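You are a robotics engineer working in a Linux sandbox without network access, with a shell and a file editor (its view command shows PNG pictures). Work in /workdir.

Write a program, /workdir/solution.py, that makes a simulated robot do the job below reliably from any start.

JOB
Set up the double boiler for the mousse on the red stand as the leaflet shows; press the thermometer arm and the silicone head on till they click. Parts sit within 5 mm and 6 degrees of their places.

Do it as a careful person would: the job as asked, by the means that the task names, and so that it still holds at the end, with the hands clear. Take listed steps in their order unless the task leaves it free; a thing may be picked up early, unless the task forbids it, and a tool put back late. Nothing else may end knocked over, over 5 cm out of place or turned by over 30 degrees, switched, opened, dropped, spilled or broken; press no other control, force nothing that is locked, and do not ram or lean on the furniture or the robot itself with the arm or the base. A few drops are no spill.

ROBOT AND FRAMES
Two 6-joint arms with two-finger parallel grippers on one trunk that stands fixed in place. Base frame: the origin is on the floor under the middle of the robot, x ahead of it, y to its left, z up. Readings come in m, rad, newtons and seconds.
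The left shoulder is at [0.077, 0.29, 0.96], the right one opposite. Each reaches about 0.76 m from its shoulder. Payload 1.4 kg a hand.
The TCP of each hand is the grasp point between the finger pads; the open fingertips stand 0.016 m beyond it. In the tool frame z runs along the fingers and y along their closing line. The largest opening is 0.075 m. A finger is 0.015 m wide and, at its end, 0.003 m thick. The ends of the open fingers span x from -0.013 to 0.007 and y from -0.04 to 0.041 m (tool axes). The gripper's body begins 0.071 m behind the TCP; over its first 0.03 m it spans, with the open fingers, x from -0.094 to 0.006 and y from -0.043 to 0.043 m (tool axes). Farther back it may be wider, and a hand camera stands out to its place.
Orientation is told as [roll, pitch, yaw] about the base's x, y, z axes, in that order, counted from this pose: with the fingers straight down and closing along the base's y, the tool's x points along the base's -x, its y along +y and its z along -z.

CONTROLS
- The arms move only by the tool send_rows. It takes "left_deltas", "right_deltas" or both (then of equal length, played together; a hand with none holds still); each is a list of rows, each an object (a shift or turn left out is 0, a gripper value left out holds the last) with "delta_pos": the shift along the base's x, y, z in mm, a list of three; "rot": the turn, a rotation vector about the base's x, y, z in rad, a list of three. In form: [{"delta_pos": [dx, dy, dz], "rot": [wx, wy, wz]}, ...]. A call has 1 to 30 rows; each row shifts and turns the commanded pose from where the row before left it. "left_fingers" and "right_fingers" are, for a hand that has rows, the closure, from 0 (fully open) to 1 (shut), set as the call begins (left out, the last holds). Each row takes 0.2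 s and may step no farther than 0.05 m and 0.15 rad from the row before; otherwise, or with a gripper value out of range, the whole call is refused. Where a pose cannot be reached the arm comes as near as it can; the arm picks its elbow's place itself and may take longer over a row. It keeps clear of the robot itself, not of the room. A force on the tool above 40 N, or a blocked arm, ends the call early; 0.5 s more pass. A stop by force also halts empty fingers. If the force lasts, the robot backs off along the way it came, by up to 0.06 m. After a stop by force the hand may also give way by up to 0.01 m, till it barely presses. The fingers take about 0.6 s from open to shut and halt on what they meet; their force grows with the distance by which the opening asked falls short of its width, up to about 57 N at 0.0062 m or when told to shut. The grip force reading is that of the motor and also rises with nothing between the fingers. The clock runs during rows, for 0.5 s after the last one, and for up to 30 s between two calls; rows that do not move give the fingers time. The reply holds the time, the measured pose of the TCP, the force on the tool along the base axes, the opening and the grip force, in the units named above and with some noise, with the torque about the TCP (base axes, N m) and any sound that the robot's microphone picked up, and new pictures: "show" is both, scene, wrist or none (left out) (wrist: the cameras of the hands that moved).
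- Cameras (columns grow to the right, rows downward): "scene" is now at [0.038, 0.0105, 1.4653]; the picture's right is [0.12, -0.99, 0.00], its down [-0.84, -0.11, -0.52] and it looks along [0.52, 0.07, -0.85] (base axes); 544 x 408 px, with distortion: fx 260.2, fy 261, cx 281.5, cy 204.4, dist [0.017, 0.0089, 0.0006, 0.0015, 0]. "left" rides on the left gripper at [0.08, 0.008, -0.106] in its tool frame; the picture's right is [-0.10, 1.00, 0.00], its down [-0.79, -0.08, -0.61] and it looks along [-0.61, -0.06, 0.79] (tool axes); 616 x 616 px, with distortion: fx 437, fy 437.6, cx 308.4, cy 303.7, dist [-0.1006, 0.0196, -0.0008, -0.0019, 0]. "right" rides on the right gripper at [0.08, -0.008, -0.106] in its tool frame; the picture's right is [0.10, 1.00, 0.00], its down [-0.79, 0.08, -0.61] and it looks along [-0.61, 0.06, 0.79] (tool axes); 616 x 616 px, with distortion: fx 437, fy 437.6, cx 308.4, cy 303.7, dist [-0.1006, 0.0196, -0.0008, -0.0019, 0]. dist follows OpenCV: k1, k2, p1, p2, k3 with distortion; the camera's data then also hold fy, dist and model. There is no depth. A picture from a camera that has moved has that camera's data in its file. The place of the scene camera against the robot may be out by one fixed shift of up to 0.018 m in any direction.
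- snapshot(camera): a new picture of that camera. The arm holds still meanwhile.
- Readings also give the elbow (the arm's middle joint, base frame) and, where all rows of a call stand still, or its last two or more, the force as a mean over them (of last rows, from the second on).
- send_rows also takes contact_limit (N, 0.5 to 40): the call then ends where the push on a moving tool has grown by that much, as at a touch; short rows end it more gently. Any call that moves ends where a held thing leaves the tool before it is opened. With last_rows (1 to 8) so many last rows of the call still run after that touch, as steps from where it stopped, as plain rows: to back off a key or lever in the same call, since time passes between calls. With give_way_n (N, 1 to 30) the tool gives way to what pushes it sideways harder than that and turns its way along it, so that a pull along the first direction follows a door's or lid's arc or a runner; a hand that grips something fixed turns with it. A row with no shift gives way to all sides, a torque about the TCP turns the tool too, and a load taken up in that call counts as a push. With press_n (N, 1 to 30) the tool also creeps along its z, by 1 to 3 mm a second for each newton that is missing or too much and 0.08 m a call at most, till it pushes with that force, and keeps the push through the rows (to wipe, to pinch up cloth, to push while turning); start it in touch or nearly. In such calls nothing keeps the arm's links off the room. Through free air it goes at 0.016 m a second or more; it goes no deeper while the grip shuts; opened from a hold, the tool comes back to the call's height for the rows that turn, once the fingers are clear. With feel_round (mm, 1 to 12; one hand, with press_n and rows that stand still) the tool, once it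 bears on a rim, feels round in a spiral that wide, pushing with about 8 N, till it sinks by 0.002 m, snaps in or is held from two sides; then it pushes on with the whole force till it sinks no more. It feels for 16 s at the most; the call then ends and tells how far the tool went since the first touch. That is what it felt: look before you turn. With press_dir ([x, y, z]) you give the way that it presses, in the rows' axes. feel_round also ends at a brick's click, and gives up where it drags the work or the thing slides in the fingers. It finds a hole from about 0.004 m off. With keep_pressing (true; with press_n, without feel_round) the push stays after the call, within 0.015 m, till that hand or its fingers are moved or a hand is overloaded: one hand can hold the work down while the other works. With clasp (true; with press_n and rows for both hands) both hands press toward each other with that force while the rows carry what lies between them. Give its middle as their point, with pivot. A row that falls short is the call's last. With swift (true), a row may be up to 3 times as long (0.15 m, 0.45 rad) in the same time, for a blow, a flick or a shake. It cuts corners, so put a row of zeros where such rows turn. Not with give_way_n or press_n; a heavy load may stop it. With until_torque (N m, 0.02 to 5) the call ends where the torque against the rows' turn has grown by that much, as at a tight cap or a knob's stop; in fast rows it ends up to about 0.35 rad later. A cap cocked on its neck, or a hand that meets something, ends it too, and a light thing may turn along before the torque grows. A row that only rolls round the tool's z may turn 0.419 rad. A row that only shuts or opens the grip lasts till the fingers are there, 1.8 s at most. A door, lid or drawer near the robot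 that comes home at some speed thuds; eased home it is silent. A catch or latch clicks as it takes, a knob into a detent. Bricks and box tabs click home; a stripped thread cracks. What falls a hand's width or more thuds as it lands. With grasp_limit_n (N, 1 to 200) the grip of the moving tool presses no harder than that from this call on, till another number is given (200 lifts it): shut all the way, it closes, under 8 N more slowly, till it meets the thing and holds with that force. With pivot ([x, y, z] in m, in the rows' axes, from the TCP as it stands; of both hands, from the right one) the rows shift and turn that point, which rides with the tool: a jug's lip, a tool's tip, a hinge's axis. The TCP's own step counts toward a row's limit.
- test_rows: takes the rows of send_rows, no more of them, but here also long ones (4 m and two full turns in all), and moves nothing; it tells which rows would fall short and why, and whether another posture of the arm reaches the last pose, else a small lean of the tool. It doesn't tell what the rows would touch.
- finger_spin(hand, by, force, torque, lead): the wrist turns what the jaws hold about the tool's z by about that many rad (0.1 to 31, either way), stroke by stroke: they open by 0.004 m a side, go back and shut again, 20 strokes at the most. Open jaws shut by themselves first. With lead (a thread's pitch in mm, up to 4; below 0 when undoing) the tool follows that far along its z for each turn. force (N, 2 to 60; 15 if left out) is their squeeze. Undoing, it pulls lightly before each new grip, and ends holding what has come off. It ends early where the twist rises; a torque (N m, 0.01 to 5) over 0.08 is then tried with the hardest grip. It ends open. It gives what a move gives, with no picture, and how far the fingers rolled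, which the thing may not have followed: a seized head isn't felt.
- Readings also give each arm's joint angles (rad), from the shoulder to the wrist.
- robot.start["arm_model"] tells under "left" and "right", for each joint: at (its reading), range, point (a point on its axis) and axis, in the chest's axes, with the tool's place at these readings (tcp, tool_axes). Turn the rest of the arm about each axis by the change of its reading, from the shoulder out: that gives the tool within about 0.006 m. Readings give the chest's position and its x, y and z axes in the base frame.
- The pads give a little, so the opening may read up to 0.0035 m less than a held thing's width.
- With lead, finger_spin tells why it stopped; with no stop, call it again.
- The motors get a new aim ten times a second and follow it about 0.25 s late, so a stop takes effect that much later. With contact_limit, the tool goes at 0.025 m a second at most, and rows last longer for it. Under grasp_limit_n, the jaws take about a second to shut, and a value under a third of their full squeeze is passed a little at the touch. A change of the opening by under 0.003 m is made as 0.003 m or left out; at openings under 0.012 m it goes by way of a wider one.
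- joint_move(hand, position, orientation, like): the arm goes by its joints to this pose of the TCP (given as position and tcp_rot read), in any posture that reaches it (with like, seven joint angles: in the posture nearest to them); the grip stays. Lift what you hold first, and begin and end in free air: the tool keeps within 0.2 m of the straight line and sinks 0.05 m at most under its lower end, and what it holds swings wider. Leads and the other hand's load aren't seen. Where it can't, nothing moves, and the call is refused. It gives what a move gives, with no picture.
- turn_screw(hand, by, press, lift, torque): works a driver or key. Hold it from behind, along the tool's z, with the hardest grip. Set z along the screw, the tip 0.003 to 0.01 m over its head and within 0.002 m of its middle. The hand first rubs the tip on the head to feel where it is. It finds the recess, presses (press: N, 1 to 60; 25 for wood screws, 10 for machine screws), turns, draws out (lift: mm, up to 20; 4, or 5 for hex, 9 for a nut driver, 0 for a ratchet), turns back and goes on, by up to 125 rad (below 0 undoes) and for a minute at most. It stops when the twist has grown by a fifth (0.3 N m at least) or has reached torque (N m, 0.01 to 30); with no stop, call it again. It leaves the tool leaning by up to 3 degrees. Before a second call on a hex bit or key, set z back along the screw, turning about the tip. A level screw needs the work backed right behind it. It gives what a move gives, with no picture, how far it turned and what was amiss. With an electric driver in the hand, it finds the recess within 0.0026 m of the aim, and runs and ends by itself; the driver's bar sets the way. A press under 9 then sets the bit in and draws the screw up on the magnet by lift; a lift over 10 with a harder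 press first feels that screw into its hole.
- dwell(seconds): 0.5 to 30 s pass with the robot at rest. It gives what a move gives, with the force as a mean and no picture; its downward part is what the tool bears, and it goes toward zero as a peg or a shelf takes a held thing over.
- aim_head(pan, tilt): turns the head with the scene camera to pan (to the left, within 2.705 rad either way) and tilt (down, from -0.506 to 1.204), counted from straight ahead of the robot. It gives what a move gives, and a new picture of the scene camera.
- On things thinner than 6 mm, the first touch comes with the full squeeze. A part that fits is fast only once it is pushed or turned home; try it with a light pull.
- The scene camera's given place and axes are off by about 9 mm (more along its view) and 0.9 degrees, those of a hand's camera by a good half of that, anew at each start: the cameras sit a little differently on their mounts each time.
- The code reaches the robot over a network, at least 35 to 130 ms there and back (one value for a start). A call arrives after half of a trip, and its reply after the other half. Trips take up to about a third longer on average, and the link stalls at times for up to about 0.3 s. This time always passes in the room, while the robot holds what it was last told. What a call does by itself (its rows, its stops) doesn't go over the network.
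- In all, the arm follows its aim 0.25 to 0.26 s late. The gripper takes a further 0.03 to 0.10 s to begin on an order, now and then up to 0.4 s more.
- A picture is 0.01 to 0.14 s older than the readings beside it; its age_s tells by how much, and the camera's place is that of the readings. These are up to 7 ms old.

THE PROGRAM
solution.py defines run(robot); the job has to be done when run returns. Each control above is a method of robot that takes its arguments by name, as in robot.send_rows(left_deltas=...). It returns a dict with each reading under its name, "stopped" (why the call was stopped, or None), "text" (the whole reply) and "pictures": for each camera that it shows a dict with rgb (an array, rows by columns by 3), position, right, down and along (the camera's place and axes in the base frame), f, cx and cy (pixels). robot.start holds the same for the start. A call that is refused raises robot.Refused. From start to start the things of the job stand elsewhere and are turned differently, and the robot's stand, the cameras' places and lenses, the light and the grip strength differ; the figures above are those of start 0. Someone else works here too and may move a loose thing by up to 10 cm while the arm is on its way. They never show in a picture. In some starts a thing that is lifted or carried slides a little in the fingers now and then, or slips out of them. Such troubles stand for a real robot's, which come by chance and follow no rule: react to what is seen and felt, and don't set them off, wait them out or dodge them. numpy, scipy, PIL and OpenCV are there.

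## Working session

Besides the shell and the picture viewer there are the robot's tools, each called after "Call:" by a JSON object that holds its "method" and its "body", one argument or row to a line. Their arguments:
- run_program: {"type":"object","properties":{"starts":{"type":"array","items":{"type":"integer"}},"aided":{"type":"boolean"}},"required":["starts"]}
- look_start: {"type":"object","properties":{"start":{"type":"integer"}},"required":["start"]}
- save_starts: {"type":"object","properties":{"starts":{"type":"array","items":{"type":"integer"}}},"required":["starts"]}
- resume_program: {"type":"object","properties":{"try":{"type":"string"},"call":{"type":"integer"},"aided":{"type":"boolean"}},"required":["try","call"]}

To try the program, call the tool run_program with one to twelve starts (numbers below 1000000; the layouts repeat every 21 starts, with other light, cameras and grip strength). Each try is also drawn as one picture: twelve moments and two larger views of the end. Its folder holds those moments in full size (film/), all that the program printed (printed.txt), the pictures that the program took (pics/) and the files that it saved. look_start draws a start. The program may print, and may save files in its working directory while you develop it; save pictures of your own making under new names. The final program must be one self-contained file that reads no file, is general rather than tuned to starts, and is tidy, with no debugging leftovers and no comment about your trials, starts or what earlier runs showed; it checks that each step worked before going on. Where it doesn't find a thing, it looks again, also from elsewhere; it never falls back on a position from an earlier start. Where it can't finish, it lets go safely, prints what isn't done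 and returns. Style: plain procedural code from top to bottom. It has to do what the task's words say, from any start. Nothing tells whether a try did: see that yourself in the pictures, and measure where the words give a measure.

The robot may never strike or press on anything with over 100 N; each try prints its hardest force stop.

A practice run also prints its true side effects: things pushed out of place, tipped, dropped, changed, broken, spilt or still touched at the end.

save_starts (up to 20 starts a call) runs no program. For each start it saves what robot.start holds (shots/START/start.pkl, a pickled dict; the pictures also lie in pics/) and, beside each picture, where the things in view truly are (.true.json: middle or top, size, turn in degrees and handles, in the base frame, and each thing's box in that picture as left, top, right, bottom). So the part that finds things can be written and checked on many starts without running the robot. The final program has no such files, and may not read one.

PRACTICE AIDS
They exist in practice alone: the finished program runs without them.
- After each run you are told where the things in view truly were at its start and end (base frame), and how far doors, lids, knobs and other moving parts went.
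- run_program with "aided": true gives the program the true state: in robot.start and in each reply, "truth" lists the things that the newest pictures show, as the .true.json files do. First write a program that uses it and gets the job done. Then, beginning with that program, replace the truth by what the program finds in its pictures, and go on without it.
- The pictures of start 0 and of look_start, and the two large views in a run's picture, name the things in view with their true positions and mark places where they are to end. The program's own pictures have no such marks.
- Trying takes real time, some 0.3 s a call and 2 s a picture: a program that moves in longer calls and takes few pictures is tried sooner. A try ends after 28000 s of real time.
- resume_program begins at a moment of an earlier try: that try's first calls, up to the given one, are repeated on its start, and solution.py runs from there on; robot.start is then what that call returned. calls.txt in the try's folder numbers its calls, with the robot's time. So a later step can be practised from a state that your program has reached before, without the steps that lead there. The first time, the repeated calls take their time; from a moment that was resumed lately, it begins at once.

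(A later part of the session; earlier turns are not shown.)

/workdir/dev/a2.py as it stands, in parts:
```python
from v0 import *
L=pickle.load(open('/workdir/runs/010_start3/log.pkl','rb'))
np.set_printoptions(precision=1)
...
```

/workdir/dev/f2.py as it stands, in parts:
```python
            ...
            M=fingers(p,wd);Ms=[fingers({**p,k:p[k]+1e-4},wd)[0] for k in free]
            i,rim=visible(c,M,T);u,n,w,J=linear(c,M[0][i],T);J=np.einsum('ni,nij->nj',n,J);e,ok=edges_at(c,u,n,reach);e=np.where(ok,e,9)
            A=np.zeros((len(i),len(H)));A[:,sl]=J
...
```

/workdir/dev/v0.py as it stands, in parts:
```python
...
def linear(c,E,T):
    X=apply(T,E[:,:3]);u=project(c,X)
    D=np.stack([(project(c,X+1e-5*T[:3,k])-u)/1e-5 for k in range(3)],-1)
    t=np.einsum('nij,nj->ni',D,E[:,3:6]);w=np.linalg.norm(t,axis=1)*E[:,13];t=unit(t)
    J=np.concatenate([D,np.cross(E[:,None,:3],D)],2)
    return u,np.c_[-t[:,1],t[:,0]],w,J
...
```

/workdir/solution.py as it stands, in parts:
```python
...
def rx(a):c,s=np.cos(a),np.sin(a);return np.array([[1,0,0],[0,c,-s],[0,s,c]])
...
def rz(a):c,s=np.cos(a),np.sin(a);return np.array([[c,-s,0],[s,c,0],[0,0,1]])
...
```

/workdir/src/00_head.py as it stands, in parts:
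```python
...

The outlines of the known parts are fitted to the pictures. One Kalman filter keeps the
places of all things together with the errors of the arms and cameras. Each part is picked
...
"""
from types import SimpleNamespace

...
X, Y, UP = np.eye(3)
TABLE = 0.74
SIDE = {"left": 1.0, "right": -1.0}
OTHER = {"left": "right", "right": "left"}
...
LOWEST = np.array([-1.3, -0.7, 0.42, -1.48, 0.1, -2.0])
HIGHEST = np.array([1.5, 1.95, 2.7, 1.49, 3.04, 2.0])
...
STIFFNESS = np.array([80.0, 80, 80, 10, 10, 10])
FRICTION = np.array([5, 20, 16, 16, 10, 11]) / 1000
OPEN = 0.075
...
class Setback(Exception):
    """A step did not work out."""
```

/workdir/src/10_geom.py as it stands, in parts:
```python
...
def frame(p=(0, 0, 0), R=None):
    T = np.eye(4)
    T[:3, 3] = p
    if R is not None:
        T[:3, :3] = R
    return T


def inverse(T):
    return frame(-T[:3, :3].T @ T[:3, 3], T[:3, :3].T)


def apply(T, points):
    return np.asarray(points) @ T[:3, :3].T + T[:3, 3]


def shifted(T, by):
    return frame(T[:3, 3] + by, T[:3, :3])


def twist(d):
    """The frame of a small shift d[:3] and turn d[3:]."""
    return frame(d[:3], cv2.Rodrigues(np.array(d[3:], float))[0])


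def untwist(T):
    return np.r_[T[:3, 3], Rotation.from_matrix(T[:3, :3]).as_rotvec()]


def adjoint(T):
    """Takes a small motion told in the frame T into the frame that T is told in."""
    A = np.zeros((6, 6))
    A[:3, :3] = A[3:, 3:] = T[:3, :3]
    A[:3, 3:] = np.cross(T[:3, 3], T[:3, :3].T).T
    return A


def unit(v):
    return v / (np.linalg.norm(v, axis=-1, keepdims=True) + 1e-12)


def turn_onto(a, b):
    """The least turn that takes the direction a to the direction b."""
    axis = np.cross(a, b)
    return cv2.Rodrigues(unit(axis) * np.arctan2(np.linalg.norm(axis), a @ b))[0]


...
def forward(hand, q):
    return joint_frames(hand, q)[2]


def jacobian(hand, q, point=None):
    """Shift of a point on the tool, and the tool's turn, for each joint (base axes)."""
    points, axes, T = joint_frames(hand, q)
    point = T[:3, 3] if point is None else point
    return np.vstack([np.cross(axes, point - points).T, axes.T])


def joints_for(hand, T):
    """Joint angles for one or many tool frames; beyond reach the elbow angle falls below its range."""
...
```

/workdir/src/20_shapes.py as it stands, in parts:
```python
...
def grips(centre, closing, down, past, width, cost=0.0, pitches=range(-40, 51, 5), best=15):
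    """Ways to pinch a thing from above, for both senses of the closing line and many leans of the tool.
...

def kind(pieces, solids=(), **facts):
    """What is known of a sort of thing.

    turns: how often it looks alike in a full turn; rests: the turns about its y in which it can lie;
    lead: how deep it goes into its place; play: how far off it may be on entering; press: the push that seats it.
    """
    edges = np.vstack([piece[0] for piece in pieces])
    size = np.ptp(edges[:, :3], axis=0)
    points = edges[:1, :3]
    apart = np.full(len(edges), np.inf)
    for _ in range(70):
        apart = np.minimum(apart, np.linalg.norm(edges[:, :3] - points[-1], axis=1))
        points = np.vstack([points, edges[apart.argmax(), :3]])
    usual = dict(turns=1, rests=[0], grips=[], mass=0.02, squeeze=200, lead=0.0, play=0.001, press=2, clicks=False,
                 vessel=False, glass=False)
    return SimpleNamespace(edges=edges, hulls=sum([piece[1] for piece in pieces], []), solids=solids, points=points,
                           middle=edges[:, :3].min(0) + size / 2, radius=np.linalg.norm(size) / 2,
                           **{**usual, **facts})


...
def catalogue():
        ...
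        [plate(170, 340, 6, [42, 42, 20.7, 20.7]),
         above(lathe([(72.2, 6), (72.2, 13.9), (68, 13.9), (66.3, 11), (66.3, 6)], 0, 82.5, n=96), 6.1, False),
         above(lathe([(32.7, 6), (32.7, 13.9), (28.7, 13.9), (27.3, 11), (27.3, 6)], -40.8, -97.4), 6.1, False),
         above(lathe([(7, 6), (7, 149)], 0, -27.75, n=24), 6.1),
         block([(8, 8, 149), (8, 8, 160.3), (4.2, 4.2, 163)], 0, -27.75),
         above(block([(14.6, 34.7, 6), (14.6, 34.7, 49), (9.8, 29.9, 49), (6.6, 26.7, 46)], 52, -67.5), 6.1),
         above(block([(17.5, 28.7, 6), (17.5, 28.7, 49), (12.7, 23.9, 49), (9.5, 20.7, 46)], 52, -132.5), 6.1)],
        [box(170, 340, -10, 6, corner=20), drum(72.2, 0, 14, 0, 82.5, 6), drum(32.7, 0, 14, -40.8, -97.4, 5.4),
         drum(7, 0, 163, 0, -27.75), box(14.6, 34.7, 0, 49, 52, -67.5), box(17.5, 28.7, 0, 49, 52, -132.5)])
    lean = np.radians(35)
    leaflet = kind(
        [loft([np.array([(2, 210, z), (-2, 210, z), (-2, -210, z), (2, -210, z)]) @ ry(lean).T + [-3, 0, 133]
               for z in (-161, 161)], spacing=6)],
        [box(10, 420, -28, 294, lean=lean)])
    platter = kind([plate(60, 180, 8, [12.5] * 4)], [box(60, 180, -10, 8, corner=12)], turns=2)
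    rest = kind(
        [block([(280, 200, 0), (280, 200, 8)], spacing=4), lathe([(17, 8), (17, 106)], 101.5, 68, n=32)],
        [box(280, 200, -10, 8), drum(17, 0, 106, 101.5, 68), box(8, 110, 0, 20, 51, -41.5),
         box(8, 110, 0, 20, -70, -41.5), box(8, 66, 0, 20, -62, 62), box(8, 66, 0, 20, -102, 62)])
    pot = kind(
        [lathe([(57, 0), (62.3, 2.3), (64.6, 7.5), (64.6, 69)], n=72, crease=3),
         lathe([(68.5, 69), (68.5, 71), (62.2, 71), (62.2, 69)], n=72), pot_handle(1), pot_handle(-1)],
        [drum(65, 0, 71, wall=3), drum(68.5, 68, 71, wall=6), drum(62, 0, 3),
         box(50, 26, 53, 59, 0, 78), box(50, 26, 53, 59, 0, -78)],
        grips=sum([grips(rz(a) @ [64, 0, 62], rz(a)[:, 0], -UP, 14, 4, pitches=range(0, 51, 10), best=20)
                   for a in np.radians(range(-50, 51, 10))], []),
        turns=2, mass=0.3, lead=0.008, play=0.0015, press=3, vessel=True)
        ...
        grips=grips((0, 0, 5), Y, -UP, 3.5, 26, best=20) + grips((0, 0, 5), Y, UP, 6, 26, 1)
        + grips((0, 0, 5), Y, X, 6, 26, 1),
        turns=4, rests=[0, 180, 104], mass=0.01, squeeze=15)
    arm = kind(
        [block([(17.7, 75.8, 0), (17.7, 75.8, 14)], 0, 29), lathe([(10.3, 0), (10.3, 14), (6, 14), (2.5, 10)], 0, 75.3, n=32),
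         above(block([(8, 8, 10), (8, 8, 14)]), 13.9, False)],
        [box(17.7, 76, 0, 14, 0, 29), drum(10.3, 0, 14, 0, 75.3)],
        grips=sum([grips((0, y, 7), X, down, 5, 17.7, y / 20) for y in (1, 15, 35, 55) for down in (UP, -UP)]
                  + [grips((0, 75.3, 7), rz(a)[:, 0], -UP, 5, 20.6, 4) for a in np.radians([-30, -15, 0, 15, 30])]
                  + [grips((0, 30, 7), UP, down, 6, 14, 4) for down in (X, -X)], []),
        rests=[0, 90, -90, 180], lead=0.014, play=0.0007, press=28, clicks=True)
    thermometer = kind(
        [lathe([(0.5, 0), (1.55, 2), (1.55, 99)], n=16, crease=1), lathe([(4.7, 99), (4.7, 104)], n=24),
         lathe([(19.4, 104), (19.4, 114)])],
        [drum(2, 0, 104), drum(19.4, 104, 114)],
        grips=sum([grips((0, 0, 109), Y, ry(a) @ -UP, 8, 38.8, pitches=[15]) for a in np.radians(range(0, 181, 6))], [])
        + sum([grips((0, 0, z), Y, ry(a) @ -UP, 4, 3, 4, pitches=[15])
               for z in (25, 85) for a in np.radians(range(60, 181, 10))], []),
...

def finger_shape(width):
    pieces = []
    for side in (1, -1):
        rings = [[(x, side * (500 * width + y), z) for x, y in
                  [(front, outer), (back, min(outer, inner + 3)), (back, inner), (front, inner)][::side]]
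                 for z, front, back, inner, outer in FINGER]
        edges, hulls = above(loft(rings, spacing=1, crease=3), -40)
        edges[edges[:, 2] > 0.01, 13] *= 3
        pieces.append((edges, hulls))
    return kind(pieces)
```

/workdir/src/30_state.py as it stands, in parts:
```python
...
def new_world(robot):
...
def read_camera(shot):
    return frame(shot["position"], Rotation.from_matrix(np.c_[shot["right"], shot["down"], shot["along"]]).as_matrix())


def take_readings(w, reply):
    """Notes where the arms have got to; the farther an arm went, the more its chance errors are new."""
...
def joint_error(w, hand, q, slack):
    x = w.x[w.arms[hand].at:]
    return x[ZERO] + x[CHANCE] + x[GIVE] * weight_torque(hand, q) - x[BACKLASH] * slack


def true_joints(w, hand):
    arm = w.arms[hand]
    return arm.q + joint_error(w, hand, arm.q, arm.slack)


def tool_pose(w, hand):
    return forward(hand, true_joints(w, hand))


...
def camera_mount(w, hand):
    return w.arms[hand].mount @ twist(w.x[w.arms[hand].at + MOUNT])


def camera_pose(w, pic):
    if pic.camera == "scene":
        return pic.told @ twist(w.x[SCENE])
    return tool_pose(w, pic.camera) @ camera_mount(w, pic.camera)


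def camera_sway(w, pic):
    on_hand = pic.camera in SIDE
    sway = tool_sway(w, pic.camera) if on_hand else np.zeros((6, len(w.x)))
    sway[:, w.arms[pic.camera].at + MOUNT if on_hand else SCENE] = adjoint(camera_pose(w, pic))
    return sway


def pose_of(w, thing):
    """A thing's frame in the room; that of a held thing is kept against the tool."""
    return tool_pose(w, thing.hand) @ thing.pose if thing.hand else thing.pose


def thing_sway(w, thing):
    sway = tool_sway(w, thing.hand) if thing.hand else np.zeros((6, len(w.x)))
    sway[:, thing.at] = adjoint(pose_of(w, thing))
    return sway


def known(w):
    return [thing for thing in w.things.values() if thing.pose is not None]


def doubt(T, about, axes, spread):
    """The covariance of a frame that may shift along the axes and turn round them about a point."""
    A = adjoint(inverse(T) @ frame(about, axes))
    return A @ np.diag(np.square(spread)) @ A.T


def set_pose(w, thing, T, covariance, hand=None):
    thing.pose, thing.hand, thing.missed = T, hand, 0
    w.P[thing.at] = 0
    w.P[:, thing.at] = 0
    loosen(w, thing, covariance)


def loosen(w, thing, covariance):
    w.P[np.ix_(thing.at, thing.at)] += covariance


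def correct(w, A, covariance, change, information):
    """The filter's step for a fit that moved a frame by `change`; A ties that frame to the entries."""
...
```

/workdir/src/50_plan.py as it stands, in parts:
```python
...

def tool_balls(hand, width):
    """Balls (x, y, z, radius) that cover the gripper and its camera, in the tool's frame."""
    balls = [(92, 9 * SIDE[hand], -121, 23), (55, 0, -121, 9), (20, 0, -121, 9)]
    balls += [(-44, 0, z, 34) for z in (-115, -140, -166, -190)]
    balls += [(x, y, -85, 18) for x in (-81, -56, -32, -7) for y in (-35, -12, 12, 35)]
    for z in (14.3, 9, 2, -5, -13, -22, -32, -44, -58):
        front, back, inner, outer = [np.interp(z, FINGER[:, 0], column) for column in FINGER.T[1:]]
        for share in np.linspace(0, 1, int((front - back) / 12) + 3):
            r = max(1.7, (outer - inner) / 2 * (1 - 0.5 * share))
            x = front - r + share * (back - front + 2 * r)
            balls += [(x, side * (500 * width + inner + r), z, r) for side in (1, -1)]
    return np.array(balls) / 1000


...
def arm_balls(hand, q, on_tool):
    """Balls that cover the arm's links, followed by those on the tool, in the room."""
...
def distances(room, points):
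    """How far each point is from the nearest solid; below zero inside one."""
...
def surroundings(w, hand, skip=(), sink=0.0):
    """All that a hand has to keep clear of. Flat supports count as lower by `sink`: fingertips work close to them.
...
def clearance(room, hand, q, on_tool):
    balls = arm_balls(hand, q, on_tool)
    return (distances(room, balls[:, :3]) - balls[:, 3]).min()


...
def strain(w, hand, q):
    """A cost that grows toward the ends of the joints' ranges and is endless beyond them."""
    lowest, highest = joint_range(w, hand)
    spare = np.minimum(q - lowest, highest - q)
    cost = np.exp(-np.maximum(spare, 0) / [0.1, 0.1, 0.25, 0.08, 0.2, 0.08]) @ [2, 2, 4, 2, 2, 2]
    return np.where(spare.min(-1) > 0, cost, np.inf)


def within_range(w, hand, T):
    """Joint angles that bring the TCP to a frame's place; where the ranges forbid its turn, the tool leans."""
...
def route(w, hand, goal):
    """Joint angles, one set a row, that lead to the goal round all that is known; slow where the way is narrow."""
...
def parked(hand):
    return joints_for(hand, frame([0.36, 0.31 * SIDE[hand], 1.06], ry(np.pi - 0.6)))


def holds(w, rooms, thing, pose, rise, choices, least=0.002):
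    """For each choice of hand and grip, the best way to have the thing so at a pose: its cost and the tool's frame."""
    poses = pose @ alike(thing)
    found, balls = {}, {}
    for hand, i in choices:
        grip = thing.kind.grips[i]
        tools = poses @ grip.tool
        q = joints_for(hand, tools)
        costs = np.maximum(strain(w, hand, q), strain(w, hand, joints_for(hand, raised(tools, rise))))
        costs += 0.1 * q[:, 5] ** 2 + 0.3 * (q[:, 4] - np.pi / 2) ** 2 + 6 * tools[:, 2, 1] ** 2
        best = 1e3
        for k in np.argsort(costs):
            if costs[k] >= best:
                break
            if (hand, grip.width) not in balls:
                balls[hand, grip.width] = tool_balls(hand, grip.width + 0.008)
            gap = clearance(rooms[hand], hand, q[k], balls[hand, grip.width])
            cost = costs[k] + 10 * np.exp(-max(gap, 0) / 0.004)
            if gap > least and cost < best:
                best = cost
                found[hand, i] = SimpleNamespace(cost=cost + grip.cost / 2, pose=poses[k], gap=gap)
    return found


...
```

```bash
cd /workdir/src; python3 - <<'E'
s=open('20_shapes.py').read()
s=s.replace("""                  + [grips((0, 75.3, 7), rz(a)[:, 0], -UP, 5, 20.6, 4) for a in np.radians([-30, -15, 0, 15, 30])]
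""","")
open('20_shapes.py','w').write(s)
import pickle
L=pickle.load(open('/workdir/runs/010_start3/log.pkl','rb'));print(sorted(set(r['right_width'] for r in L)))
L=pickle.load(open('/workdir/runs/008_start3/log.pkl','rb'));print(sorted(set(r['right_width'] for r in L)),L[0]['pictures']['left'].keys())
E
cat > 40_vision.py <<'E'
# ---------------------------------------------------------------- fitting outlines to pictures

WAYS = 12
BODY_ROW = 458


def tones(rgb):
    """Brightness, redness and blueness on a log scale, so that light and shade matter little."""
    mix = np.array([[1 / 3, 1, -0.4], [1 / 3, -1, -0.4], [1 / 3, 0, 0.8]], np.float32)
    return np.log(cv2.GaussianBlur(np.asarray(rgb, np.float32), (0, 0), 0.7) + 25) @ mix


def edge_distances(image, usable):
    """For each direction of edge, every pixel's distance to the nearest such edge; and the picture's grain."""
    smooth = cv2.GaussianBlur(image, (0, 0), 0.7)
    gx, gy = cv2.Sobel(smooth, -1, 1, 0) / 8, cv2.Sobel(smooth, -1, 0, 1) / 8
    xx, yy, xy = (gx * gx).sum(2), (gy * gy).sum(2), (gx * gy).sum(2)
    strength, angle = np.sqrt(xx + yy), np.arctan2(2 * xy, xx - yy) / 2
    grain = max(np.percentile(strength[usable], 35), 0.002)
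    gx, gy = [(50 * strength * f(angle) / grain).astype(np.int16) for f in (np.cos, np.sin)]
    edge = (cv2.Canny(gx, gy, 110, 180, L2gradient=True) > 0) & usable
    maps = [~(edge & (np.abs(np.cos(angle - k * np.pi / WAYS)) > np.cos(0.3))) for k in range(WAYS)]
    return np.stack([cv2.distanceTransform(m.astype(np.uint8), cv2.DIST_L2, 3) for m in maps]), grain


def study(shot, camera):
    image = tones(shot["rgb"])[:None if camera == "scene" else BODY_ROW]
    far, grain = edge_distances(image, np.ones(image.shape[:2], bool))
    return SimpleNamespace(camera=camera, image=image, far=far, grain=grain, told=read_camera(shot), dist=shot["dist"],
                           focal=np.array([shot["f"], shot["fy"]]), centre=np.array([shot["cx"], shot["cy"]]))


def photograph(w, camera):
    return study(take_readings(w, w.robot.snapshot(camera=camera))["pictures"][camera], camera)


def project(pic, points):
    z = np.maximum(points[..., 2], 1e-3)
    x, y = points[..., 0] / z, points[..., 1] / z
    r = np.minimum(x * x + y * y, 3)
    k1, k2, p1, p2 = pic.dist[:4]
    scale = 1 + r * (k1 + k2 * r)
    return np.stack([x * scale + 2 * p1 * x * y + p2 * (r + 2 * x * x),
                     y * scale + 2 * p2 * x * y + p1 * (r + 2 * y * y)], -1) * pic.focal + pic.centre


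def behind(hulls, eye, points, grow, hollow=False):
    """Which points the hulls hide from the eye; a hollow one does not hide what is in it."""
    hidden = np.zeros(len(points), bool)
    for faces in hulls:
        a, b = faces[:, :3] @ eye + faces[:, 3] - grow, points @ faces[:, :3].T + faces[:, 3] - grow
        i = np.flatnonzero(~((a > 0) & (b > 0)).any(1) & ((b > 0).any(1) | (not hollow)))
        share = a / (a - b[i] + 1e-12)
        hidden[i] |= np.where(a > 0, share, 0).max(1) < np.where(b[i] > 0, share, 1).min(1)
    return hidden


def blockers(w, pic, but=None):
    """The things, fingers and arms that may stand in a camera's way, in its frame."""
    to_camera = inverse(camera_pose(w, pic))
    shapes = [(thing.kind, to_camera @ pose_of(w, thing)) for thing in known(w)
              if thing is not but and not thing.kind.glass]
    balls = []
    for hand, arm in w.arms.items():
        shapes.append((finger_shape(round(arm.width, 3)), to_camera @ tool_pose(w, hand)))
        if hand != pic.camera:
            balls.append(arm_balls(hand, true_joints(w, hand), tool_balls(hand, OPEN)[:23]))
    balls = np.vstack(balls)
    return shapes, np.c_[apply(to_camera, balls[:, :3]), balls[:, 3]]


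def in_sight(pic, points, blocking=((), np.zeros((0, 4)))):
    pixels = project(pic, points)
    seen = (points[:, 2] > 0.02) & (pixels > 4).all(1) & (pixels < np.array(pic.image.shape[1::-1]) - 5).all(1)
    rays = unit(points)
    for shape, T in blocking[0]:
        near = seen & (np.linalg.norm(np.cross(rays, apply(T, shape.middle)), axis=1) < shape.radius + 0.06)
        seen[near] = ~behind(shape.screens, inverse(T)[:3, 3], apply(inverse(T), points[near]), 0.0007, shape.vessel)
    middles, radii = blocking[1][:, :3], blocking[1][:, 3]
    along = rays @ middles.T
    covered = (along > 0) & (along < np.linalg.norm(points, axis=1)[:, None])
    return seen & ~(covered & ((middles ** 2).sum(1) - along ** 2 < radii ** 2)).any(1)


def showing(shape, eye):
    """The edge samples that show from a place in the shape's frame; inner edges count for less than the outline."""
    edges = shape.edges
    toward = unit(eye - edges[:, :3])
    first, second = (toward * edges[:, 6:9]).sum(1), (toward * edges[:, 9:12]).sum(1)
    outline = (first > 0) != (second > 0)
    keep = outline | ((edges[:, 12] > 0) & (first > 0.12) & (second > 0.12))
    edges = edges[keep]
    edges[~outline[keep], 13] *= 0.4
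    return edges[~behind(shape.hulls, eye, edges[:, :3], -0.0004)]


def imaged(pic, edges, T):
    """Pixels, normals and lengths of edge samples, and how the pixels move with the frame."""
    points = apply(T, edges[:, :3])
    pixels = project(pic, points)
    D = np.stack([(project(pic, points + 1e-5 * T[:3, k]) - pixels) / 1e-5 for k in range(3)], -1)
    along = np.einsum("nij,nj->ni", D, edges[:, 3:6])
    moves = np.concatenate([D, np.cross(edges[:, None, :3], D)], 2)
    return pixels, unit(along) @ [[0, 1], [-1, 0]], np.linalg.norm(along, axis=1) * edges[:, 13], moves


def telling(normals, lengths, moves, covariance):
    """Shares of the samples in a score: those that alone pin some motion down count for more."""
    J = np.einsum("ni,nij->nj", normals, moves)
    lever = lengths * (J @ np.linalg.inv(J.T @ (J * lengths[:, None]) / 300 + np.linalg.inv(covariance)) * J).sum(1)
    return 0.6 * lengths / lengths.sum() + 0.4 * lever / lever.sum()


def rough_fit(rng, pic, edges, T, covariance):
    """Searches the likely frames for the one whose outline lies nearest to edges of the same direction."""
    pixels, normals, lengths, moves = imaged(pic, edges, T)
    k = np.searchsorted(np.cumsum(telling(normals, lengths, moves, covariance)), (np.arange(160) + 0.5) / 160)
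    way = np.round(np.arctan2(normals[k, 1], normals[k, 0]) / np.pi * WAYS).astype(int) % WAYS
    L = np.linalg.cholesky(covariance)
    _, reach, modes = np.linalg.svd((moves[k] @ L).reshape(-1, 6) / np.sqrt(len(k)), full_matrices=False)
    L = L @ modes.T
    shifts = (moves[k] @ L).reshape(-1, 6).T
    tries = rng.normal(size=(int(np.clip(100 * reach[0], 300, 2000)), 6)) * (reach > reach[0] / 4)
    slack = max(reach[0] / 5, 1.5)
    while True:
        at = (pixels[k] + 0.5 + (tries @ shifts).reshape(len(tries), -1, 2)).astype(int)
        far = pic.far[way, np.clip(at[..., 1], 0, pic.far.shape[1] - 1), np.clip(at[..., 0], 0, pic.far.shape[2] - 1)]
        score = (1 / (1 + (far / max(slack, 1.2)) ** 2)).mean(1) - 0.003 * (tries ** 2).sum(1)
        tries = np.repeat(tries[np.argsort(-score)[:30]], 12, 0)
        if slack < 0.5:
            return T @ twist(L @ tries[0])
        tries[1:] += rng.normal(size=tries[1:].shape) * np.minimum(0.6 * slack / (reach + 1e-9), 0.6)
        slack *= 0.8


def nearest_edges(pic, pixels, normals, reach):
    """How far along each normal the likeliest edge lies; far out where there is none."""
    steps = np.arange(-reach - 1, reach + 1.01, 0.5)
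    profile = 0
    for aside in (-1.5, 0, 1.5):
        at = ((pixels + aside * normals @ [[0, 1], [-1, 0]])[:, None] + steps[:, None] * normals[:, None]).astype("f4")
        profile = profile + cv2.remap(pic.image, at, None, cv2.INTER_CUBIC, borderMode=cv2.BORDER_REPLICATE) / 3
    slope = np.linalg.norm(profile[:, 2:] - profile[:, :-2], axis=2)
    a, b, c, steps = slope[:, :-2], slope[:, 1:-1], slope[:, 2:], steps[2:-2]
    merit = ((b >= a) & (b > c) & (b > 2.5 * pic.grain)) * np.sqrt(b) / (1 + (2 * steps / reach) ** 2)
    best = np.arange(len(pixels)), merit.argmax(1)
    a, b, c = a[best], b[best], c[best]
    return np.where(merit[best] > 0, steps[best[1]] + 0.25 * (a - c) / np.minimum(a - 2 * b + c, -1e-9), 99)


def fine_fit(pic, edges, T, expected, covariance):
    """Draws an outline onto the edges beside it; gives the frame, the share that matches and what was learnt."""
    prior = np.linalg.inv(covariance)
    for reach in (4, 3, 2, 2):
        pixels, normals, lengths, moves = imaged(pic, edges, T)
        J = np.einsum("ni,nij->nj", normals, moves)
        offsets = nearest_edges(pic, pixels, normals, reach)
        step, change = np.zeros(6), untwist(inverse(expected) @ T)
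        for _ in range(4):
            weighted = J.T * lengths / 10 / (1 + ((offsets - J @ step) / (0.35 * reach)) ** 2) ** 2
            step = np.linalg.solve(weighted @ J + prior, weighted @ offsets - prior @ change)
        T = T @ twist(step)
    change = untwist(inverse(expected) @ T)
    match = telling(normals, lengths, moves, covariance) @ np.clip(1.6 - np.abs(offsets - J @ step), 0, 1)
    return SimpleNamespace(T=T, change=change, match=match, information=weighted @ J, length=lengths.sum(),
                           surprise=change @ prior @ change)


def fit(rng, pic, shape, expected, covariance, blocking=((), np.zeros((0, 4))), tries=2, least=0.25):
    """The best fit of a shape near an expected frame (camera axes), or None if too little of it is in sight."""
    def sighted(T):
        edges = showing(shape, inverse(T)[:3, 3])
        seen = in_sight(pic, apply(T, edges[:, :3]), blocking)
        return edges[seen], edges[seen, 13].sum() / edges[:, 13].sum()

    edges, share = sighted(expected)
    if share < least:
        return None
    fits = [(fine_fit(pic, edges, expected, expected, covariance), share)]
    for _ in range(tries):
        if max(found.match for found, _ in fits) > 0.9:
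            break
        T = rough_fit(rng, pic, edges, expected, covariance)
        there, share = sighted(T)
        if share > 0.7 * least:
            fits.append((fine_fit(pic, there, rough_fit(rng, pic, there, T, covariance / 9), expected, covariance), share))
    best, best.share = max(fits, key=lambda pair: pair[0].match - 0.004 * pair[0].surprise)
    return best


def sighting(w, pic, thing, leeway=0, **options):
    """Fits a thing where the filter expects it, with more leeway if given."""
    pose, camera = pose_of(w, thing), camera_pose(w, pic)
    A = adjoint(inverse(pose)) @ (thing_sway(w, thing) - camera_sway(w, pic))
    middle = apply(pose, thing.kind.middle)
    blur = np.linalg.norm(middle - camera[:3, 3]) * 0.35 / pic.focal[0]
    axes = turn_onto(UP, unit(middle - camera[:3, 3]))
    spread = [blur, blur, blur * (2 + 0.12 / thing.kind.radius)] + [0.001 + blur / thing.kind.radius] * 3
    covariance = A @ w.P @ A.T + doubt(pose, middle, axes, spread) + leeway
    found = fit(w.rng, pic, thing.kind, inverse(camera) @ pose, covariance, blockers(w, pic, thing), **options)
    if found:
        found.A, found.covariance = A, covariance
    return found


def observe(w, pic, thing, leeway=None, **options):
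    """Takes a picture's word on a thing: True if it is seen, False if it is not there, None if out of sight.

    With leeway, the thing is taken to have moved within it if it then fits clearly better.
    """
    found = sighting(w, pic, thing, **options)
    if found is None:
        return None
    if leeway is not None and (found.match < 0.88 or found.surprise > 15):
        moved = sighting(w, pic, thing, leeway, **options)
        if moved.match > max(thing.kind.match, found.match + 0.07 - 0.003 * found.surprise) and moved.surprise < 35:
            found = moved
            loosen(w, thing, leeway)
    if found.match < thing.kind.match or found.surprise > 35:
        return False
    correct(w, found.A, found.covariance, found.change, found.information)
    return True


def observe_fingers(w, pic):
    """Learns from the outline of the fingers how a hand's camera sits on its mount."""
    arm = w.arms[pic.camera]
    mount = camera_mount(w, pic.camera)
    A = np.zeros((6, len(w.x)))
    A[:, arm.at + MOUNT] = -adjoint(mount)
    covariance = A @ w.P @ A.T + np.diag([0.0003] * 3 + [0.006] * 3) ** 2
    found = fit(w.rng, pic, finger_shape(round(arm.width, 3)), inverse(mount), covariance, tries=8)
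    if found and found.match > 0.6:
        correct(w, A, covariance, found.change, found.information)
        return True
    return False


E
python3 - <<'E'
s=open('20_shapes.py').read()
s=s.replace("def finger_shape(width):","@lru_cache(maxsize=None)\ndef finger_shape(width):")
s=s.replace("""    return SimpleNamespace(edges=edges, hulls=sum([piece[1] for piece in pieces], []), solids=solids, points=points,
""","""    hulls = sum([piece[1] for piece in pieces], [])
    return SimpleNamespace(edges=edges, hulls=hulls, screens=hulls[int(flat):], solids=solids, points=points,
""").replace("def kind(pieces, solids=(), **facts):","def kind(pieces, solids=(), flat=False, **facts):").replace("vessel=False, glass=False)","vessel=False, glass=False, match=0.55)")
s=s.replace("0, 49, 52, -132.5)])","0, 49, 52, -132.5)],\n        flat=True)").replace("corner=12)], turns=2)","corner=12)], flat=True, turns=2)").replace("-102, 62)])","-102, 62)], flat=True)")
open('20_shapes.py','w').write(s)
s=open('00_head.py').read()
s=s.replace("from types","from functools import lru_cache\nfrom types")
open('00_head.py','w').write(s)
s=open('50_plan.py').read()
s=s.replace("def tool_balls(","@lru_cache(maxsize=None)\ndef tool_balls(").replace("""            if (hand, grip.width) not in balls:
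                balls[hand, grip.width] = tool_balls(hand, grip.width + 0.008)
""","").replace("balls[hand, grip.width])","tool_balls(hand, grip.width + 0.008))").replace("found, balls = {}, {}","found = {}")
open('50_plan.py','w').write(s)
E
cat > 60_motion.py <<'E'
# ---------------------------------------------------------------- moving the soft arms

def load_lead(w, hand, q, push, carried):
    """How far the motors' aim must lie off a posture to carry the held thing and to push down by `push` newtons."""
    arm, T = w.arms[hand], forward(hand, q)
    if not arm.held:
        return -push * jacobian(hand, q, apply(T, 0.015 * UP))[2] / STIFFNESS
    middle, foot = apply(T @ arm.held.pose, [arm.held.kind.middle, np.zeros(3)])
    weight = 9.81 * arm.held.kind.mass * carried
    return (weight * jacobian(hand, q, middle)[2] - push * jacobian(hand, q, foot)[2]) / STIFFNESS


def drive(w, hand, path, push=0.0, carried=1.0, **options):
    """Takes an arm through true joint angles, each joint led by what its friction asks. False if it was stopped."""
    arm = w.arms[hand]
    last, way, slack, aims = true_joints(w, hand), np.zeros(6), arm.slack, [arm.aim]
    free_run = np.maximum(0.003 - w.x[arm.at + BACKLASH], 0.001)
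    for q, force in zip(path, np.broadcast_to(push, len(path))):
        way = np.clip(way + (q - last) / 0.0022, -1, 1)
        slack = np.clip(slack + (q - last) / free_run, -1, 1)
        lead = arm.bias + arm.friction * way + load_lead(w, hand, q, force, carried)
        aim = np.clip(q - joint_error(w, hand, q, slack) + lead, LOWEST - [0, 0, 0.12, 0.045, 0.05, 0.05], HIGHEST + 0.04)
        step = untwist(inverse(forward(hand, aims[-1])) @ forward(hand, aim))
        pieces = int(max(np.linalg.norm(step[:3]) / 0.047, np.linalg.norm(step[3:]) / 0.143)) + 1
        aims += list(np.linspace(aims[-1], aim, pieces + 1)[1:])
        last = q
    frames = [forward(hand, aim) for aim in aims]
    rows = [{"delta_pos": (1000 * (b - a)[:3, 3]).tolist(), "rot": untwist(b @ inverse(a))[3:].tolist()}
            for a, b in zip(frames, frames[1:])]
    for i in range(0, len(rows), 30):
        reply = take_readings(w, w.robot.send_rows(**{hand + "_deltas": rows[i:i + 30]}, **options))
        if reply["stopped"] or "out of reach" in reply["text"]:
            arm.aim = arm.q
            return False
    arm.aim, arm.way = aims[-1], way
    return True


def drive_freely(w, hand, path, **options):
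    """A move through free air; where it ends tells how the joints' friction is hereabouts."""
    arm = w.arms[hand]
    if not drive(w, hand, path + path[-1:], **options):
        return False
    short = np.clip(path[-1] - true_joints(w, hand), -0.03, 0.03)
    arm.bias = np.clip(arm.bias + 0.35 * short, -0.08, 0.08)
    arm.friction = np.clip(arm.friction + 0.2 * short * arm.way, 0.6 * FRICTION, 2 * FRICTION)
    return True


def line(w, hand, T, step=0.008):
    """Joint angles along the straight way to a tool frame."""
    now = tool_pose(w, hand)
    change = untwist(inverse(now) @ T)
    count = int(max(np.linalg.norm(change[:3]) / step, np.linalg.norm(change[3:]) / (8 * step))) + 1
    return [within_range(w, hand, now @ twist(change * (i + 1) / count)) for i in range(count)]


def miss(w, hand, T, point):
    """How far a point of the tool is from where the frame T would have it."""
    return apply(tool_pose(w, hand), point) - apply(T, point)


def settle(w, hand, T, point, play, tries=8):
    """Nudges the tool toward a frame until a point on it is within `play` of its place sideways."""
    goal = within_range(w, hand, T)
    for i in range(tries):
        off = miss(w, hand, T, point)
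        turn = np.linalg.norm(untwist(inverse(forward(hand, goal)) @ tool_pose(w, hand))[3:])
        if max(np.linalg.norm(off[:2]) / play, abs(off[2]) / (play + 0.001), turn / (0.01 + 5 * play)) < 1 + i / tries:
            return True
        if not drive_freely(w, hand, line(w, hand, T)):
            return False
    return np.linalg.norm(miss(w, hand, T, point)) < 3 * play + 0.001


def closure(hand, width):
    return {hand + "_fingers": float(np.clip(1 - width / OPEN, 0, 1))}


def check_hold(w, hand):
    arm = w.arms[hand]
    if arm.held and arm.width < min(arm.grip.width - 0.002, 0.6 * arm.hold_width):
        thing, arm.held = arm.held, None
        set_pose(w, thing, pose_of(w, thing), 0)
        thing.missed = True
        raise Setback(f"the {thing.name} slipped out of the fingers")


def travel(w, hand, goal, **options):
    """Takes an arm to a posture round all obstacles; the other arm makes room first if it has to."""
    other = OTHER[hand]
    far_off = np.abs(true_joints(w, other) - parked(other)).max() > 0.2
    for _ in range(3):
        try:
            path = route(w, hand, goal)
        except Setback:
            if not far_off or w.arms[other].held:
                raise
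            far_off = False
            drive_freely(w, other, route(w, other, parked(other)))
            continue
        arrived = drive_freely(w, hand, path, **options)
        check_hold(w, hand)
        if arrived:
            return
    raise Setback(f"the {hand} arm was stopped on its way")


def park(w, hand):
    if np.abs(true_joints(w, hand) - parked(hand)).max() > 0.2:
        travel(w, hand, parked(hand))


def viewpoints(w, hand, point, distance, slant, liking=None, but=None):
    """The best posture from which a hand's camera has a free view of a point, and its cost.

    distance and slant (from straight above) are ranges; liking adds a cost by direction and posture.
    """
    count = 2500
    around, slant = w.rng.uniform(-np.pi, np.pi, count), w.rng.uniform(*slant, count)
    turns = Rotation.from_euler("ZYZ", np.c_[around, np.pi - slant, w.rng.uniform(-np.pi, np.pi, count)]).as_matrix()
    rays, cameras = turns[:, :, 2], np.tile(np.eye(4), (count, 1, 1))
    cameras[:, :3, :3] = turns @ rx(-0.3)
    cameras[:, :3, 3] = point - rays * w.rng.uniform(*distance, (count, 1))
    q = joints_for(hand, cameras @ inverse(camera_mount(w, hand)))
    costs = strain(w, hand, q) + 0.4 * np.linalg.norm(q - true_joints(w, hand), axis=1)
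    costs += liking(rays, q) if liking else 0
    room, sight = surroundings(w, hand), surroundings(w, hand, ["bowl", but])
    for k in np.argsort(costs)[:400]:
        if np.isfinite(costs[k]) and clearance(room, hand, q[k], tool_balls(hand, OPEN)) > 0.035:
            way = np.linspace(point - 0.03 * rays[k], cameras[k, :3, 3], 40)
            if not w.surveyed or distances(sight, way).min() > 0.004:
                return q[k], costs[k]
    return None, np.inf


def look(w, hands, point, distance, slant, **options):
    """Takes the best placed of the hands to where it sees a point, and gives its picture (None if there is none)."""
    views = {hand: viewpoints(w, hand, point, distance, slant, **options) for hand in hands}
    hand = min(views, key=lambda h: views[h][1])
    if views[hand][0] is None:
        return None
    travel(w, hand, views[hand][0], **closure(hand, OPEN))
    return photograph(w, hand)


E
cat > ../dev/log.py <<'E'

# ==== development logging
import pickle as _pk, time as _tm, traceback as _tb
np.set_printoptions(precision=1, suppress=True, linewidth=220)
LOG = []; EV = []; _W = []; NPIC = [0]
def say(*a): print(f"[{len(LOG)-1} t{LOG[-1]['t']:.0f} p{NPIC[0]-1}]", *a, file=_OUT, flush=True)
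def _snap():
    if not _W: return None
    w = _W[0]
    return dict(x=w.x.copy(), P=w.P.copy(), things={t.name: (t.pose, t.hand, t.placed) for t in w.things.values()}, arms={h: dict(q=a.q, slack=a.slack, width=a.width) for h, a in w.arms.items()},
                misc={k: getattr(w, k, None) for k in ('surveyed', 'left_limit', 'table', 'grey')})
class _Robot:
    def __init__(s, r): s.r = r; s.start = r.start; s.Refused = r.Refused; LOG.append({k: v for k, v in r.start.items() if k != 'pictures'})
    def __getattr__(s, n):
        def f(**k):
            r = getattr(s.r, n)(**k); e = dict(r); e['call'] = (n, k); e['pictures'] = {}
            for c, p in r['pictures'].items():
                e['pictures'][c] = {**p, 'rgb': cv2.imencode('.png', p['rgb'])[1]}; NPIC[0] += 1
            LOG.append(e)
            odd = [l for l in r['text'].split('\n') if l.split(':')[0] not in r or 'sound' in l]
            if r['stopped'] or odd: say('REPLY', r['stopped'], odd)
            return r
        return f
def _wrap(name, after=None, before=None):
    if name not in globals(): return
    g = globals()[name]
    def f(*a, **k):
        b = before(*a, **k) if before else None
        r = g(*a, **k)
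        if after: after(r, b, *a, **k)
        return r
    globals()[name] = f
_wrap('new_world', lambda r, b, *a: _W.append(r))
_wrap('photograph', lambda r, b, *a: LOG[-1].update(state=_snap()))
_wrap('sighting', lambda r, b, w, pic, t, leeway=0, **k: r and (EV.append((NPIC[0]-1, t.name, r.T, r.match)), say(f"   see {pic.camera} {t.name} m{r.match:.2f} s{r.surprise:.0f} sh{r.share:.2f}", 'wide' * (np.ndim(leeway) > 0), pose_of(w, t)[:3, :3] @ r.change[:3] * 1000, np.degrees(r.change[3:]))))
_wrap('observe_fingers', lambda r, b, w, pic: say('fingers', pic.camera, r, w.x[w.arms[pic.camera].at + MOUNT] * 1000))
_wrap('settle', lambda r, b, w, h, T, p, play, *a, **k: say(f'   settle {r} n{len(LOG)-b}', miss(w, h, T, p) * 1000, 'bias', w.arms[h].bias * 1000), lambda *a, **k: len(LOG))
_wrap('choose_move', lambda r, b, w, t, *a, **k: say('MOVE', t.name, r.hand, f'final {r.final} cost {r.cost:.1f} grip', r.grip.centre * 1000, 'from', t.pose[:3, 3] * 1000, 'to', r.stop[:3, 3] * 1000, 'q', np.degrees(joints_for(r.hand, t.pose @ r.pick_turn @ r.grip.tool)).round(), np.degrees(joints_for(r.hand, r.stop @ r.grip.tool)).round()))
_init = Setback.__init__
Setback.__init__ = lambda s, *a: (_init(s, *a), say('SETBACK', *a))[0]
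_run = run
def run(robot):
    global _OUT
    _OUT = open('trace.txt', 'w'); t0 = _tm.process_time()
    try: _run(_Robot(robot))
    finally:
        say('END cpu', round(_tm.process_time() - t0))
        _pk.dump(dict(log=LOG, ev=EV, end=_snap()), open('dev.pkl', 'wb'))
E
cat > ../dev/t6.py <<'E'
def run(robot):
    w = new_world(robot)
    for hand in SIDE:
        observe_fingers(w, study(robot.start["pictures"][hand], hand))
    for hand in SIDE:
        park(w, hand)
    pic = photograph(w, "scene")
    for t in LOG[-1]['truth']:
        if t['name'] in ('pot stand','double boiler leaflet'):
            T=frame([*t['centre'][:2],TABLE],rz(np.radians(t['yaw']+90)))
            set_pose(w,w.things[t['name'].split()[-1]],T,np.diag([.008,.008,.0005,.001,.001,.03])**2)
    stand=w.things['stand']
    observe(w,pic,stand)
    for hand in SIDE:
        been=[]
        for i in range(4):
            liking=(lambda rays,q: -1.5*np.minimum(np.linalg.norm(q[:,None]-np.array(been),axis=2).min(1),2)) if been else None
            pic=look(w,[hand],apply(stand.pose,[0,0,.03]),(.3,.42),(.2,1.0) if been else (.2,.6),liking=liking)
            been.append(w.arms[hand].q)
            if pic:
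                if i==0: observe_fingers(w,pic)
                observe(w,pic,stand,tries=4)
        for x,y in [(-.15,.11),(-.15,.34),(.1,.34),(.1,.15)]:
            pic=look(w,[hand],apply(stand.pose,[x,y*SIDE[hand],0]),(.36,.42),(0,.7),liking=lambda rays,q: 6*rays[:,2]+.5*q[:,5]**2)
            if pic: observe(w,pic,stand)
        park(w,hand)
    say(stand.pose[:3,3]*1000,w.x[:66]*1000)
E
cat > ../dev/mk.sh <<'E'
#!/bin/bash
# mk.sh final | mk.sh [extra dev files]
cd /workdir
if [ "$1" = final ]; then cat src/*.py > solution.py; else cat src/*.py "$@" dev/log.py > solution.py; fi
python3 -c "exec(open('solution.py').read())" && wc -l solution.py
E
chmod +x ../dev/mk.sh; ../dev/mk.sh dev/t6.py
```

```text
1265 solution.py
Traceback (most recent call last):
  File "<stdin>", line 6, in <module>
  File "<stdin>", line 6, in <genexpr>
KeyError: 'right_width'
```

Call:
{"method": "run_program", "body": {
  "starts": [0,5],
  "aided": true
}}

```text
start 0: the program crashed; ended at 7 s after 3 calls; force stops 0; side effects: none; picture: runs/011_start0/film.png
truly, at the start (base frame, m): pot stand middle [0.584, 0.036, 0.821], turned -89.0 degrees; small steel pot middle [0.444, 0.349, 0.776], turned 135.0 degrees; small glass bowl middle [0.71, 0.372, 0.773], turned -86.0 degrees; chocolate chunk middle [0.367, -0.037, 0.748], turned -179.0 degrees; chocolate chunk middle [0.378, 0.022, 0.752], turned 34.0 degrees; chocolate chunk middle [0.422, -0.107, 0.752], turned -161.0 degrees; yolk cup middle [0.424, 0.135, 0.761], turned -91.0 degrees; beech spatula middle [0.545, -0.397, 0.763], turned -94.0 degrees; spatula handle middle [0.553, -0.337, 0.764], turned -94.0 degrees; dial thermometer middle [0.603, -0.191, 0.758], turned -176.0 degrees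; silicone head middle [0.492, -0.262, 0.765], turned -94.0 degrees; thermometer arm middle [0.413, -0.154, 0.747], turned -180.0 degrees; chocolate platter middle [0.423, 0.0, 0.744], turned -90.0 degrees; utensil rest middle [0.56, -0.329, 0.793], turned -94.0 degrees
truly, at the end (base frame, m): pot stand middle [0.584, 0.036, 0.821], turned -89.0 degrees; small steel pot middle [0.444, 0.349, 0.776], turned 135.0 degrees; small glass bowl middle [0.71, 0.372, 0.773], turned -86.0 degrees; chocolate chunk middle [0.367, -0.037, 0.748], turned -179.0 degrees; chocolate chunk middle [0.378, 0.022, 0.752], turned 34.0 degrees; chocolate chunk middle [0.422, -0.107, 0.752], turned -161.0 degrees; yolk cup middle [0.424, 0.135, 0.761], turned -91.0 degrees; beech spatula middle [0.545, -0.397, 0.763], turned -94.0 degrees; spatula handle middle [0.553, -0.337, 0.764], turned -94.0 degrees; dial thermometer middle [0.603, -0.191, 0.758], turned -176.0 degrees; silicone head middle [0.492, -0.262, 0.765], turned -94.0 degrees; thermometer arm middle [0.413, -0.154, 0.747], turned -180.0 degrees; door lever middle [0.239, 0.522, 1.021], turned to -0.0 degrees (shut 0.0, open 40.0); utensil rest middle [0.56, -0.329, 0.793], turned -94.0 degrees
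truly, parts that move: door lever turns from 0 (shut) to 40 (open) degrees: -0 at the start, -0 to -0 on the way, -0 at the end
Traceback (most recent call last):
  File "solution.py", line 1262, in run
    try: _run(_Robot(robot))
         ~~~~^^^^^^^^^^^^^^^
  File "solution.py", line 1197, in run
    pic = photograph(w, "scene")
  File "solution.py", line 1246, in f
    r = g(*a, **k)
  File "solution.py", line 557, in photograph
    return study(take_readings(w, w.robot.snapshot(camera=camera))["pictures"][camera], camera)
                 ~~~~~~~~~~~~~^^^^^^^^^^^^^^^^^^^^^^^^^^^^^^^^^^^^
  File "solution.py", line 416, in take_readings
    q = joints_for(hand, read_tool(reply, hand))
                         ~~~~~~~~~^^^^^^^^^^^^^
  File "solution.py", line 404, in read_tool
    R = Rotation.from_euler("xyz", reply[hand + "_tcp_rot"]).as_matrix()
                                   ~~~~~^^^^^^^^^^^^^^^^^^^
KeyError: 'left_tcp_rot'

During handling of the above exception, another exception occurred:

Traceback (most recent call last):
  File "solution.py", line 1264, in run
    say('END cpu', round(_tm.process_time() - t0))
    ~~~^^^^^^^^^^^^^^^^^^^^^^^^^^^^^^^^^^^^^^^^^^^
  File "solution.py", line 1223, in say
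    def say(*a): print(f"[{len(LOG)-1} t{LOG[-1]['t']:.0f} p{NPIC[0]-1}]", *a, file=_OUT, flush=True)
                                         ~~~~~~~^^^^^
KeyError: 't'

start 5: the program crashed; ended at 7 s after 3 calls; force stops 0; side effects: none; picture: runs/011_start5/film.png
truly, at the start (base frame, m): pot stand middle [0.549, 0.037, 0.821], turned -93.0 degrees; small steel pot middle [0.41, 0.443, 0.776], turned -177.0 degrees; small glass bowl middle [0.654, 0.392, 0.773], turned -56.0 degrees; chocolate chunk middle [0.405, 0.133, 0.753], turned -11.0 degrees; chocolate chunk middle [0.385, 0.027, 0.756], turned -11.0 degrees; chocolate chunk middle [0.384, -0.12, 0.748], turned -27.0 degrees; yolk cup middle [0.435, 0.276, 0.761], turned -68.0 degrees; beech spatula middle [0.46, -0.347, 0.763], turned -91.0 degrees; spatula handle middle [0.465, -0.287, 0.764], turned -91.0 degrees; silicone head middle [0.4, -0.215, 0.765], turned -91.0 degrees; thermometer arm middle [0.498, -0.217, 0.755], turned 179.0 degrees; chocolate platter middle [0.366, 0.076, 0.744], turned -90.0 degrees; utensil rest middle [0.471, -0.279, 0.793], turned -91.0 degrees; door lever middle [0.189, 0.572, 1.021], turned to -0.0 degrees (shut 0.0, open 40.0)
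truly, at the end (base frame, m): pot stand middle [0.549, 0.037, 0.821], turned -93.0 degrees; small steel pot middle [0.41, 0.443, 0.776], turned -177.0 degrees; small glass bowl middle [0.654, 0.392, 0.773], turned -56.0 degrees; chocolate chunk middle [0.405, 0.133, 0.753], turned -11.0 degrees; chocolate chunk middle [0.385, 0.027, 0.756], turned -11.0 degrees; chocolate chunk middle [0.384, -0.12, 0.748], turned -27.0 degrees; yolk cup middle [0.435, 0.276, 0.761], turned -68.0 degrees; beech spatula middle [0.46, -0.347, 0.763], turned -91.0 degrees; spatula handle middle [0.465, -0.287, 0.764], turned -91.0 degrees; dial thermometer middle [0.602, -0.288, 0.755], turned 123.0 degrees; silicone head middle [0.4, -0.215, 0.765], turned -91.0 degrees; thermometer arm middle [0.498, -0.217, 0.755], turned 179.0 degrees; door lever middle [0.189, 0.572, 1.021], turned to -0.0 degrees (shut 0.0, open 40.0); utensil rest middle [0.471, -0.279, 0.793], turned -91.0 degrees; chocolate platter middle [0.366, 0.076, 0.744], turned -90.0 degrees
truly, parts that move: door lever turns from 0 (shut) to 40 (open) degrees: -0 at the start, -0 to -0 on the way, -0 at the end
Traceback (most recent call last):
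  File "solution.py", line 1262, in run
    try: _run(_Robot(robot))
         ~~~~^^^^^^^^^^^^^^^
  File "solution.py", line 1197, in run
    pic = photograph(w, "scene")
  File "solution.py", line 1246, in f
    r = g(*a, **k)
  File "solution.py", line 557, in photograph
    return study(take_readings(w, w.robot.snapshot(camera=camera))["pictures"][camera], camera)
                 ~~~~~~~~~~~~~^^^^^^^^^^^^^^^^^^^^^^^^^^^^^^^^^^^^
  File "solution.py", line 416, in take_readings
    q = joints_for(hand, read_tool(reply, hand))
                         ~~~~~~~~~^^^^^^^^^^^^^
  File "solution.py", line 404, in read_tool
    R = Rotation.from_euler("xyz", reply[hand + "_tcp_rot"]).as_matrix()
                                   ~~~~~^^^^^^^^^^^^^^^^^^^
KeyError: 'left_tcp_rot'

During handling of the above exception, another exception occurred:

Traceback (most recent call last):
  File "solution.py", line 1264, in run
    say('END cpu', round(_tm.process_time() - t0))
    ~~~^^^^^^^^^^^^^^^^^^^^^^^^^^^^^^^^^^^^^^^^^^^
  File "solution.py", line 1223, in say
    def say(*a): print(f"[{len(LOG)-1} t{LOG[-1]['t']:.0f} p{NPIC[0]-1}]", *a, file=_OUT, flush=True)
                                         ~~~~~~~^^^^^
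KeyError: 't'
```

```bash
cd /workdir; cat runs/011*/trace.txt
```

```text
[0 t0 p-1] fingers left True [ 3.5 -0.3  0.8 -0.7 -0.4 -1.6]
[0 t0 p-1] fingers right True [ 4.8  3.  -3.7  0.   3.2  0.3]
[0 t0 p-1] fingers left True [-2.2  2.4  9.4 -1.1  1.8  3.1]
[0 t0 p-1] fingers right True [-7.5  6.3 -5.2 -6.9 -7.7  0.5]
```

```bash
cd /workdir; cat > dev/ed.py <<'E'
def ed(f,*pairs):
    import glob
    f=glob.glob('/workdir/src/'+f+'*')[0] if f[0].isdigit() else '/workdir/'+f
    s=open(f).read()
    for a,b in zip(pairs[::2],pairs[1::2]):
        if isinstance(a,tuple):
            i=s.index(a[0]);j=s.index(a[1],i+1) if a[1] else len(s);s=s[:i]+b+s[j:]
        else:
            assert s.count(a)==1,(f,s.count(a),a);s=s.replace(a,b)
    open(f,'w').write(s)
E
cd dev; python3 - <<'E'
from ed import ed
ed('40',("def photograph","def project"),'''def photograph(w, *cameras):
    """Pictures of the scene camera or of the hands' cameras, taken at rest together with fresh readings."""
    still = {("left" if camera == "scene" else camera) + "_deltas": [{"delta_pos": [0, 0, 0]}] for camera in cameras}
    reply = take_readings(w, w.robot.send_rows(show="scene" if "scene" in cameras else "wrist", **still))
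    return [study(reply["pictures"][camera], camera) for camera in cameras]


''')
ed('60',"return photograph(w, hand)","return photograph(w, hand)[0]")
ed('dev/t6.py','photograph(w, "scene")','photograph(w, "scene")[0]',"    observe(w,pic,stand)\n    for","    observe(w,pic,stand)\n    if w.things['leaflet'].pose is None: w.things['leaflet'].pose=shifted(stand.pose,[.24,0,0])\n    for")
import pickle
L=pickle.load(open('/workdir/runs/010_start3/log.pkl','rb'));print(sorted(set(r.get('right_width',0) for r in L)))
E
./mk.sh dev/t6.py
```

```text
[0.0, 0.0223, 0.0227, 0.0748, 0.075]
1269 solution.py
```

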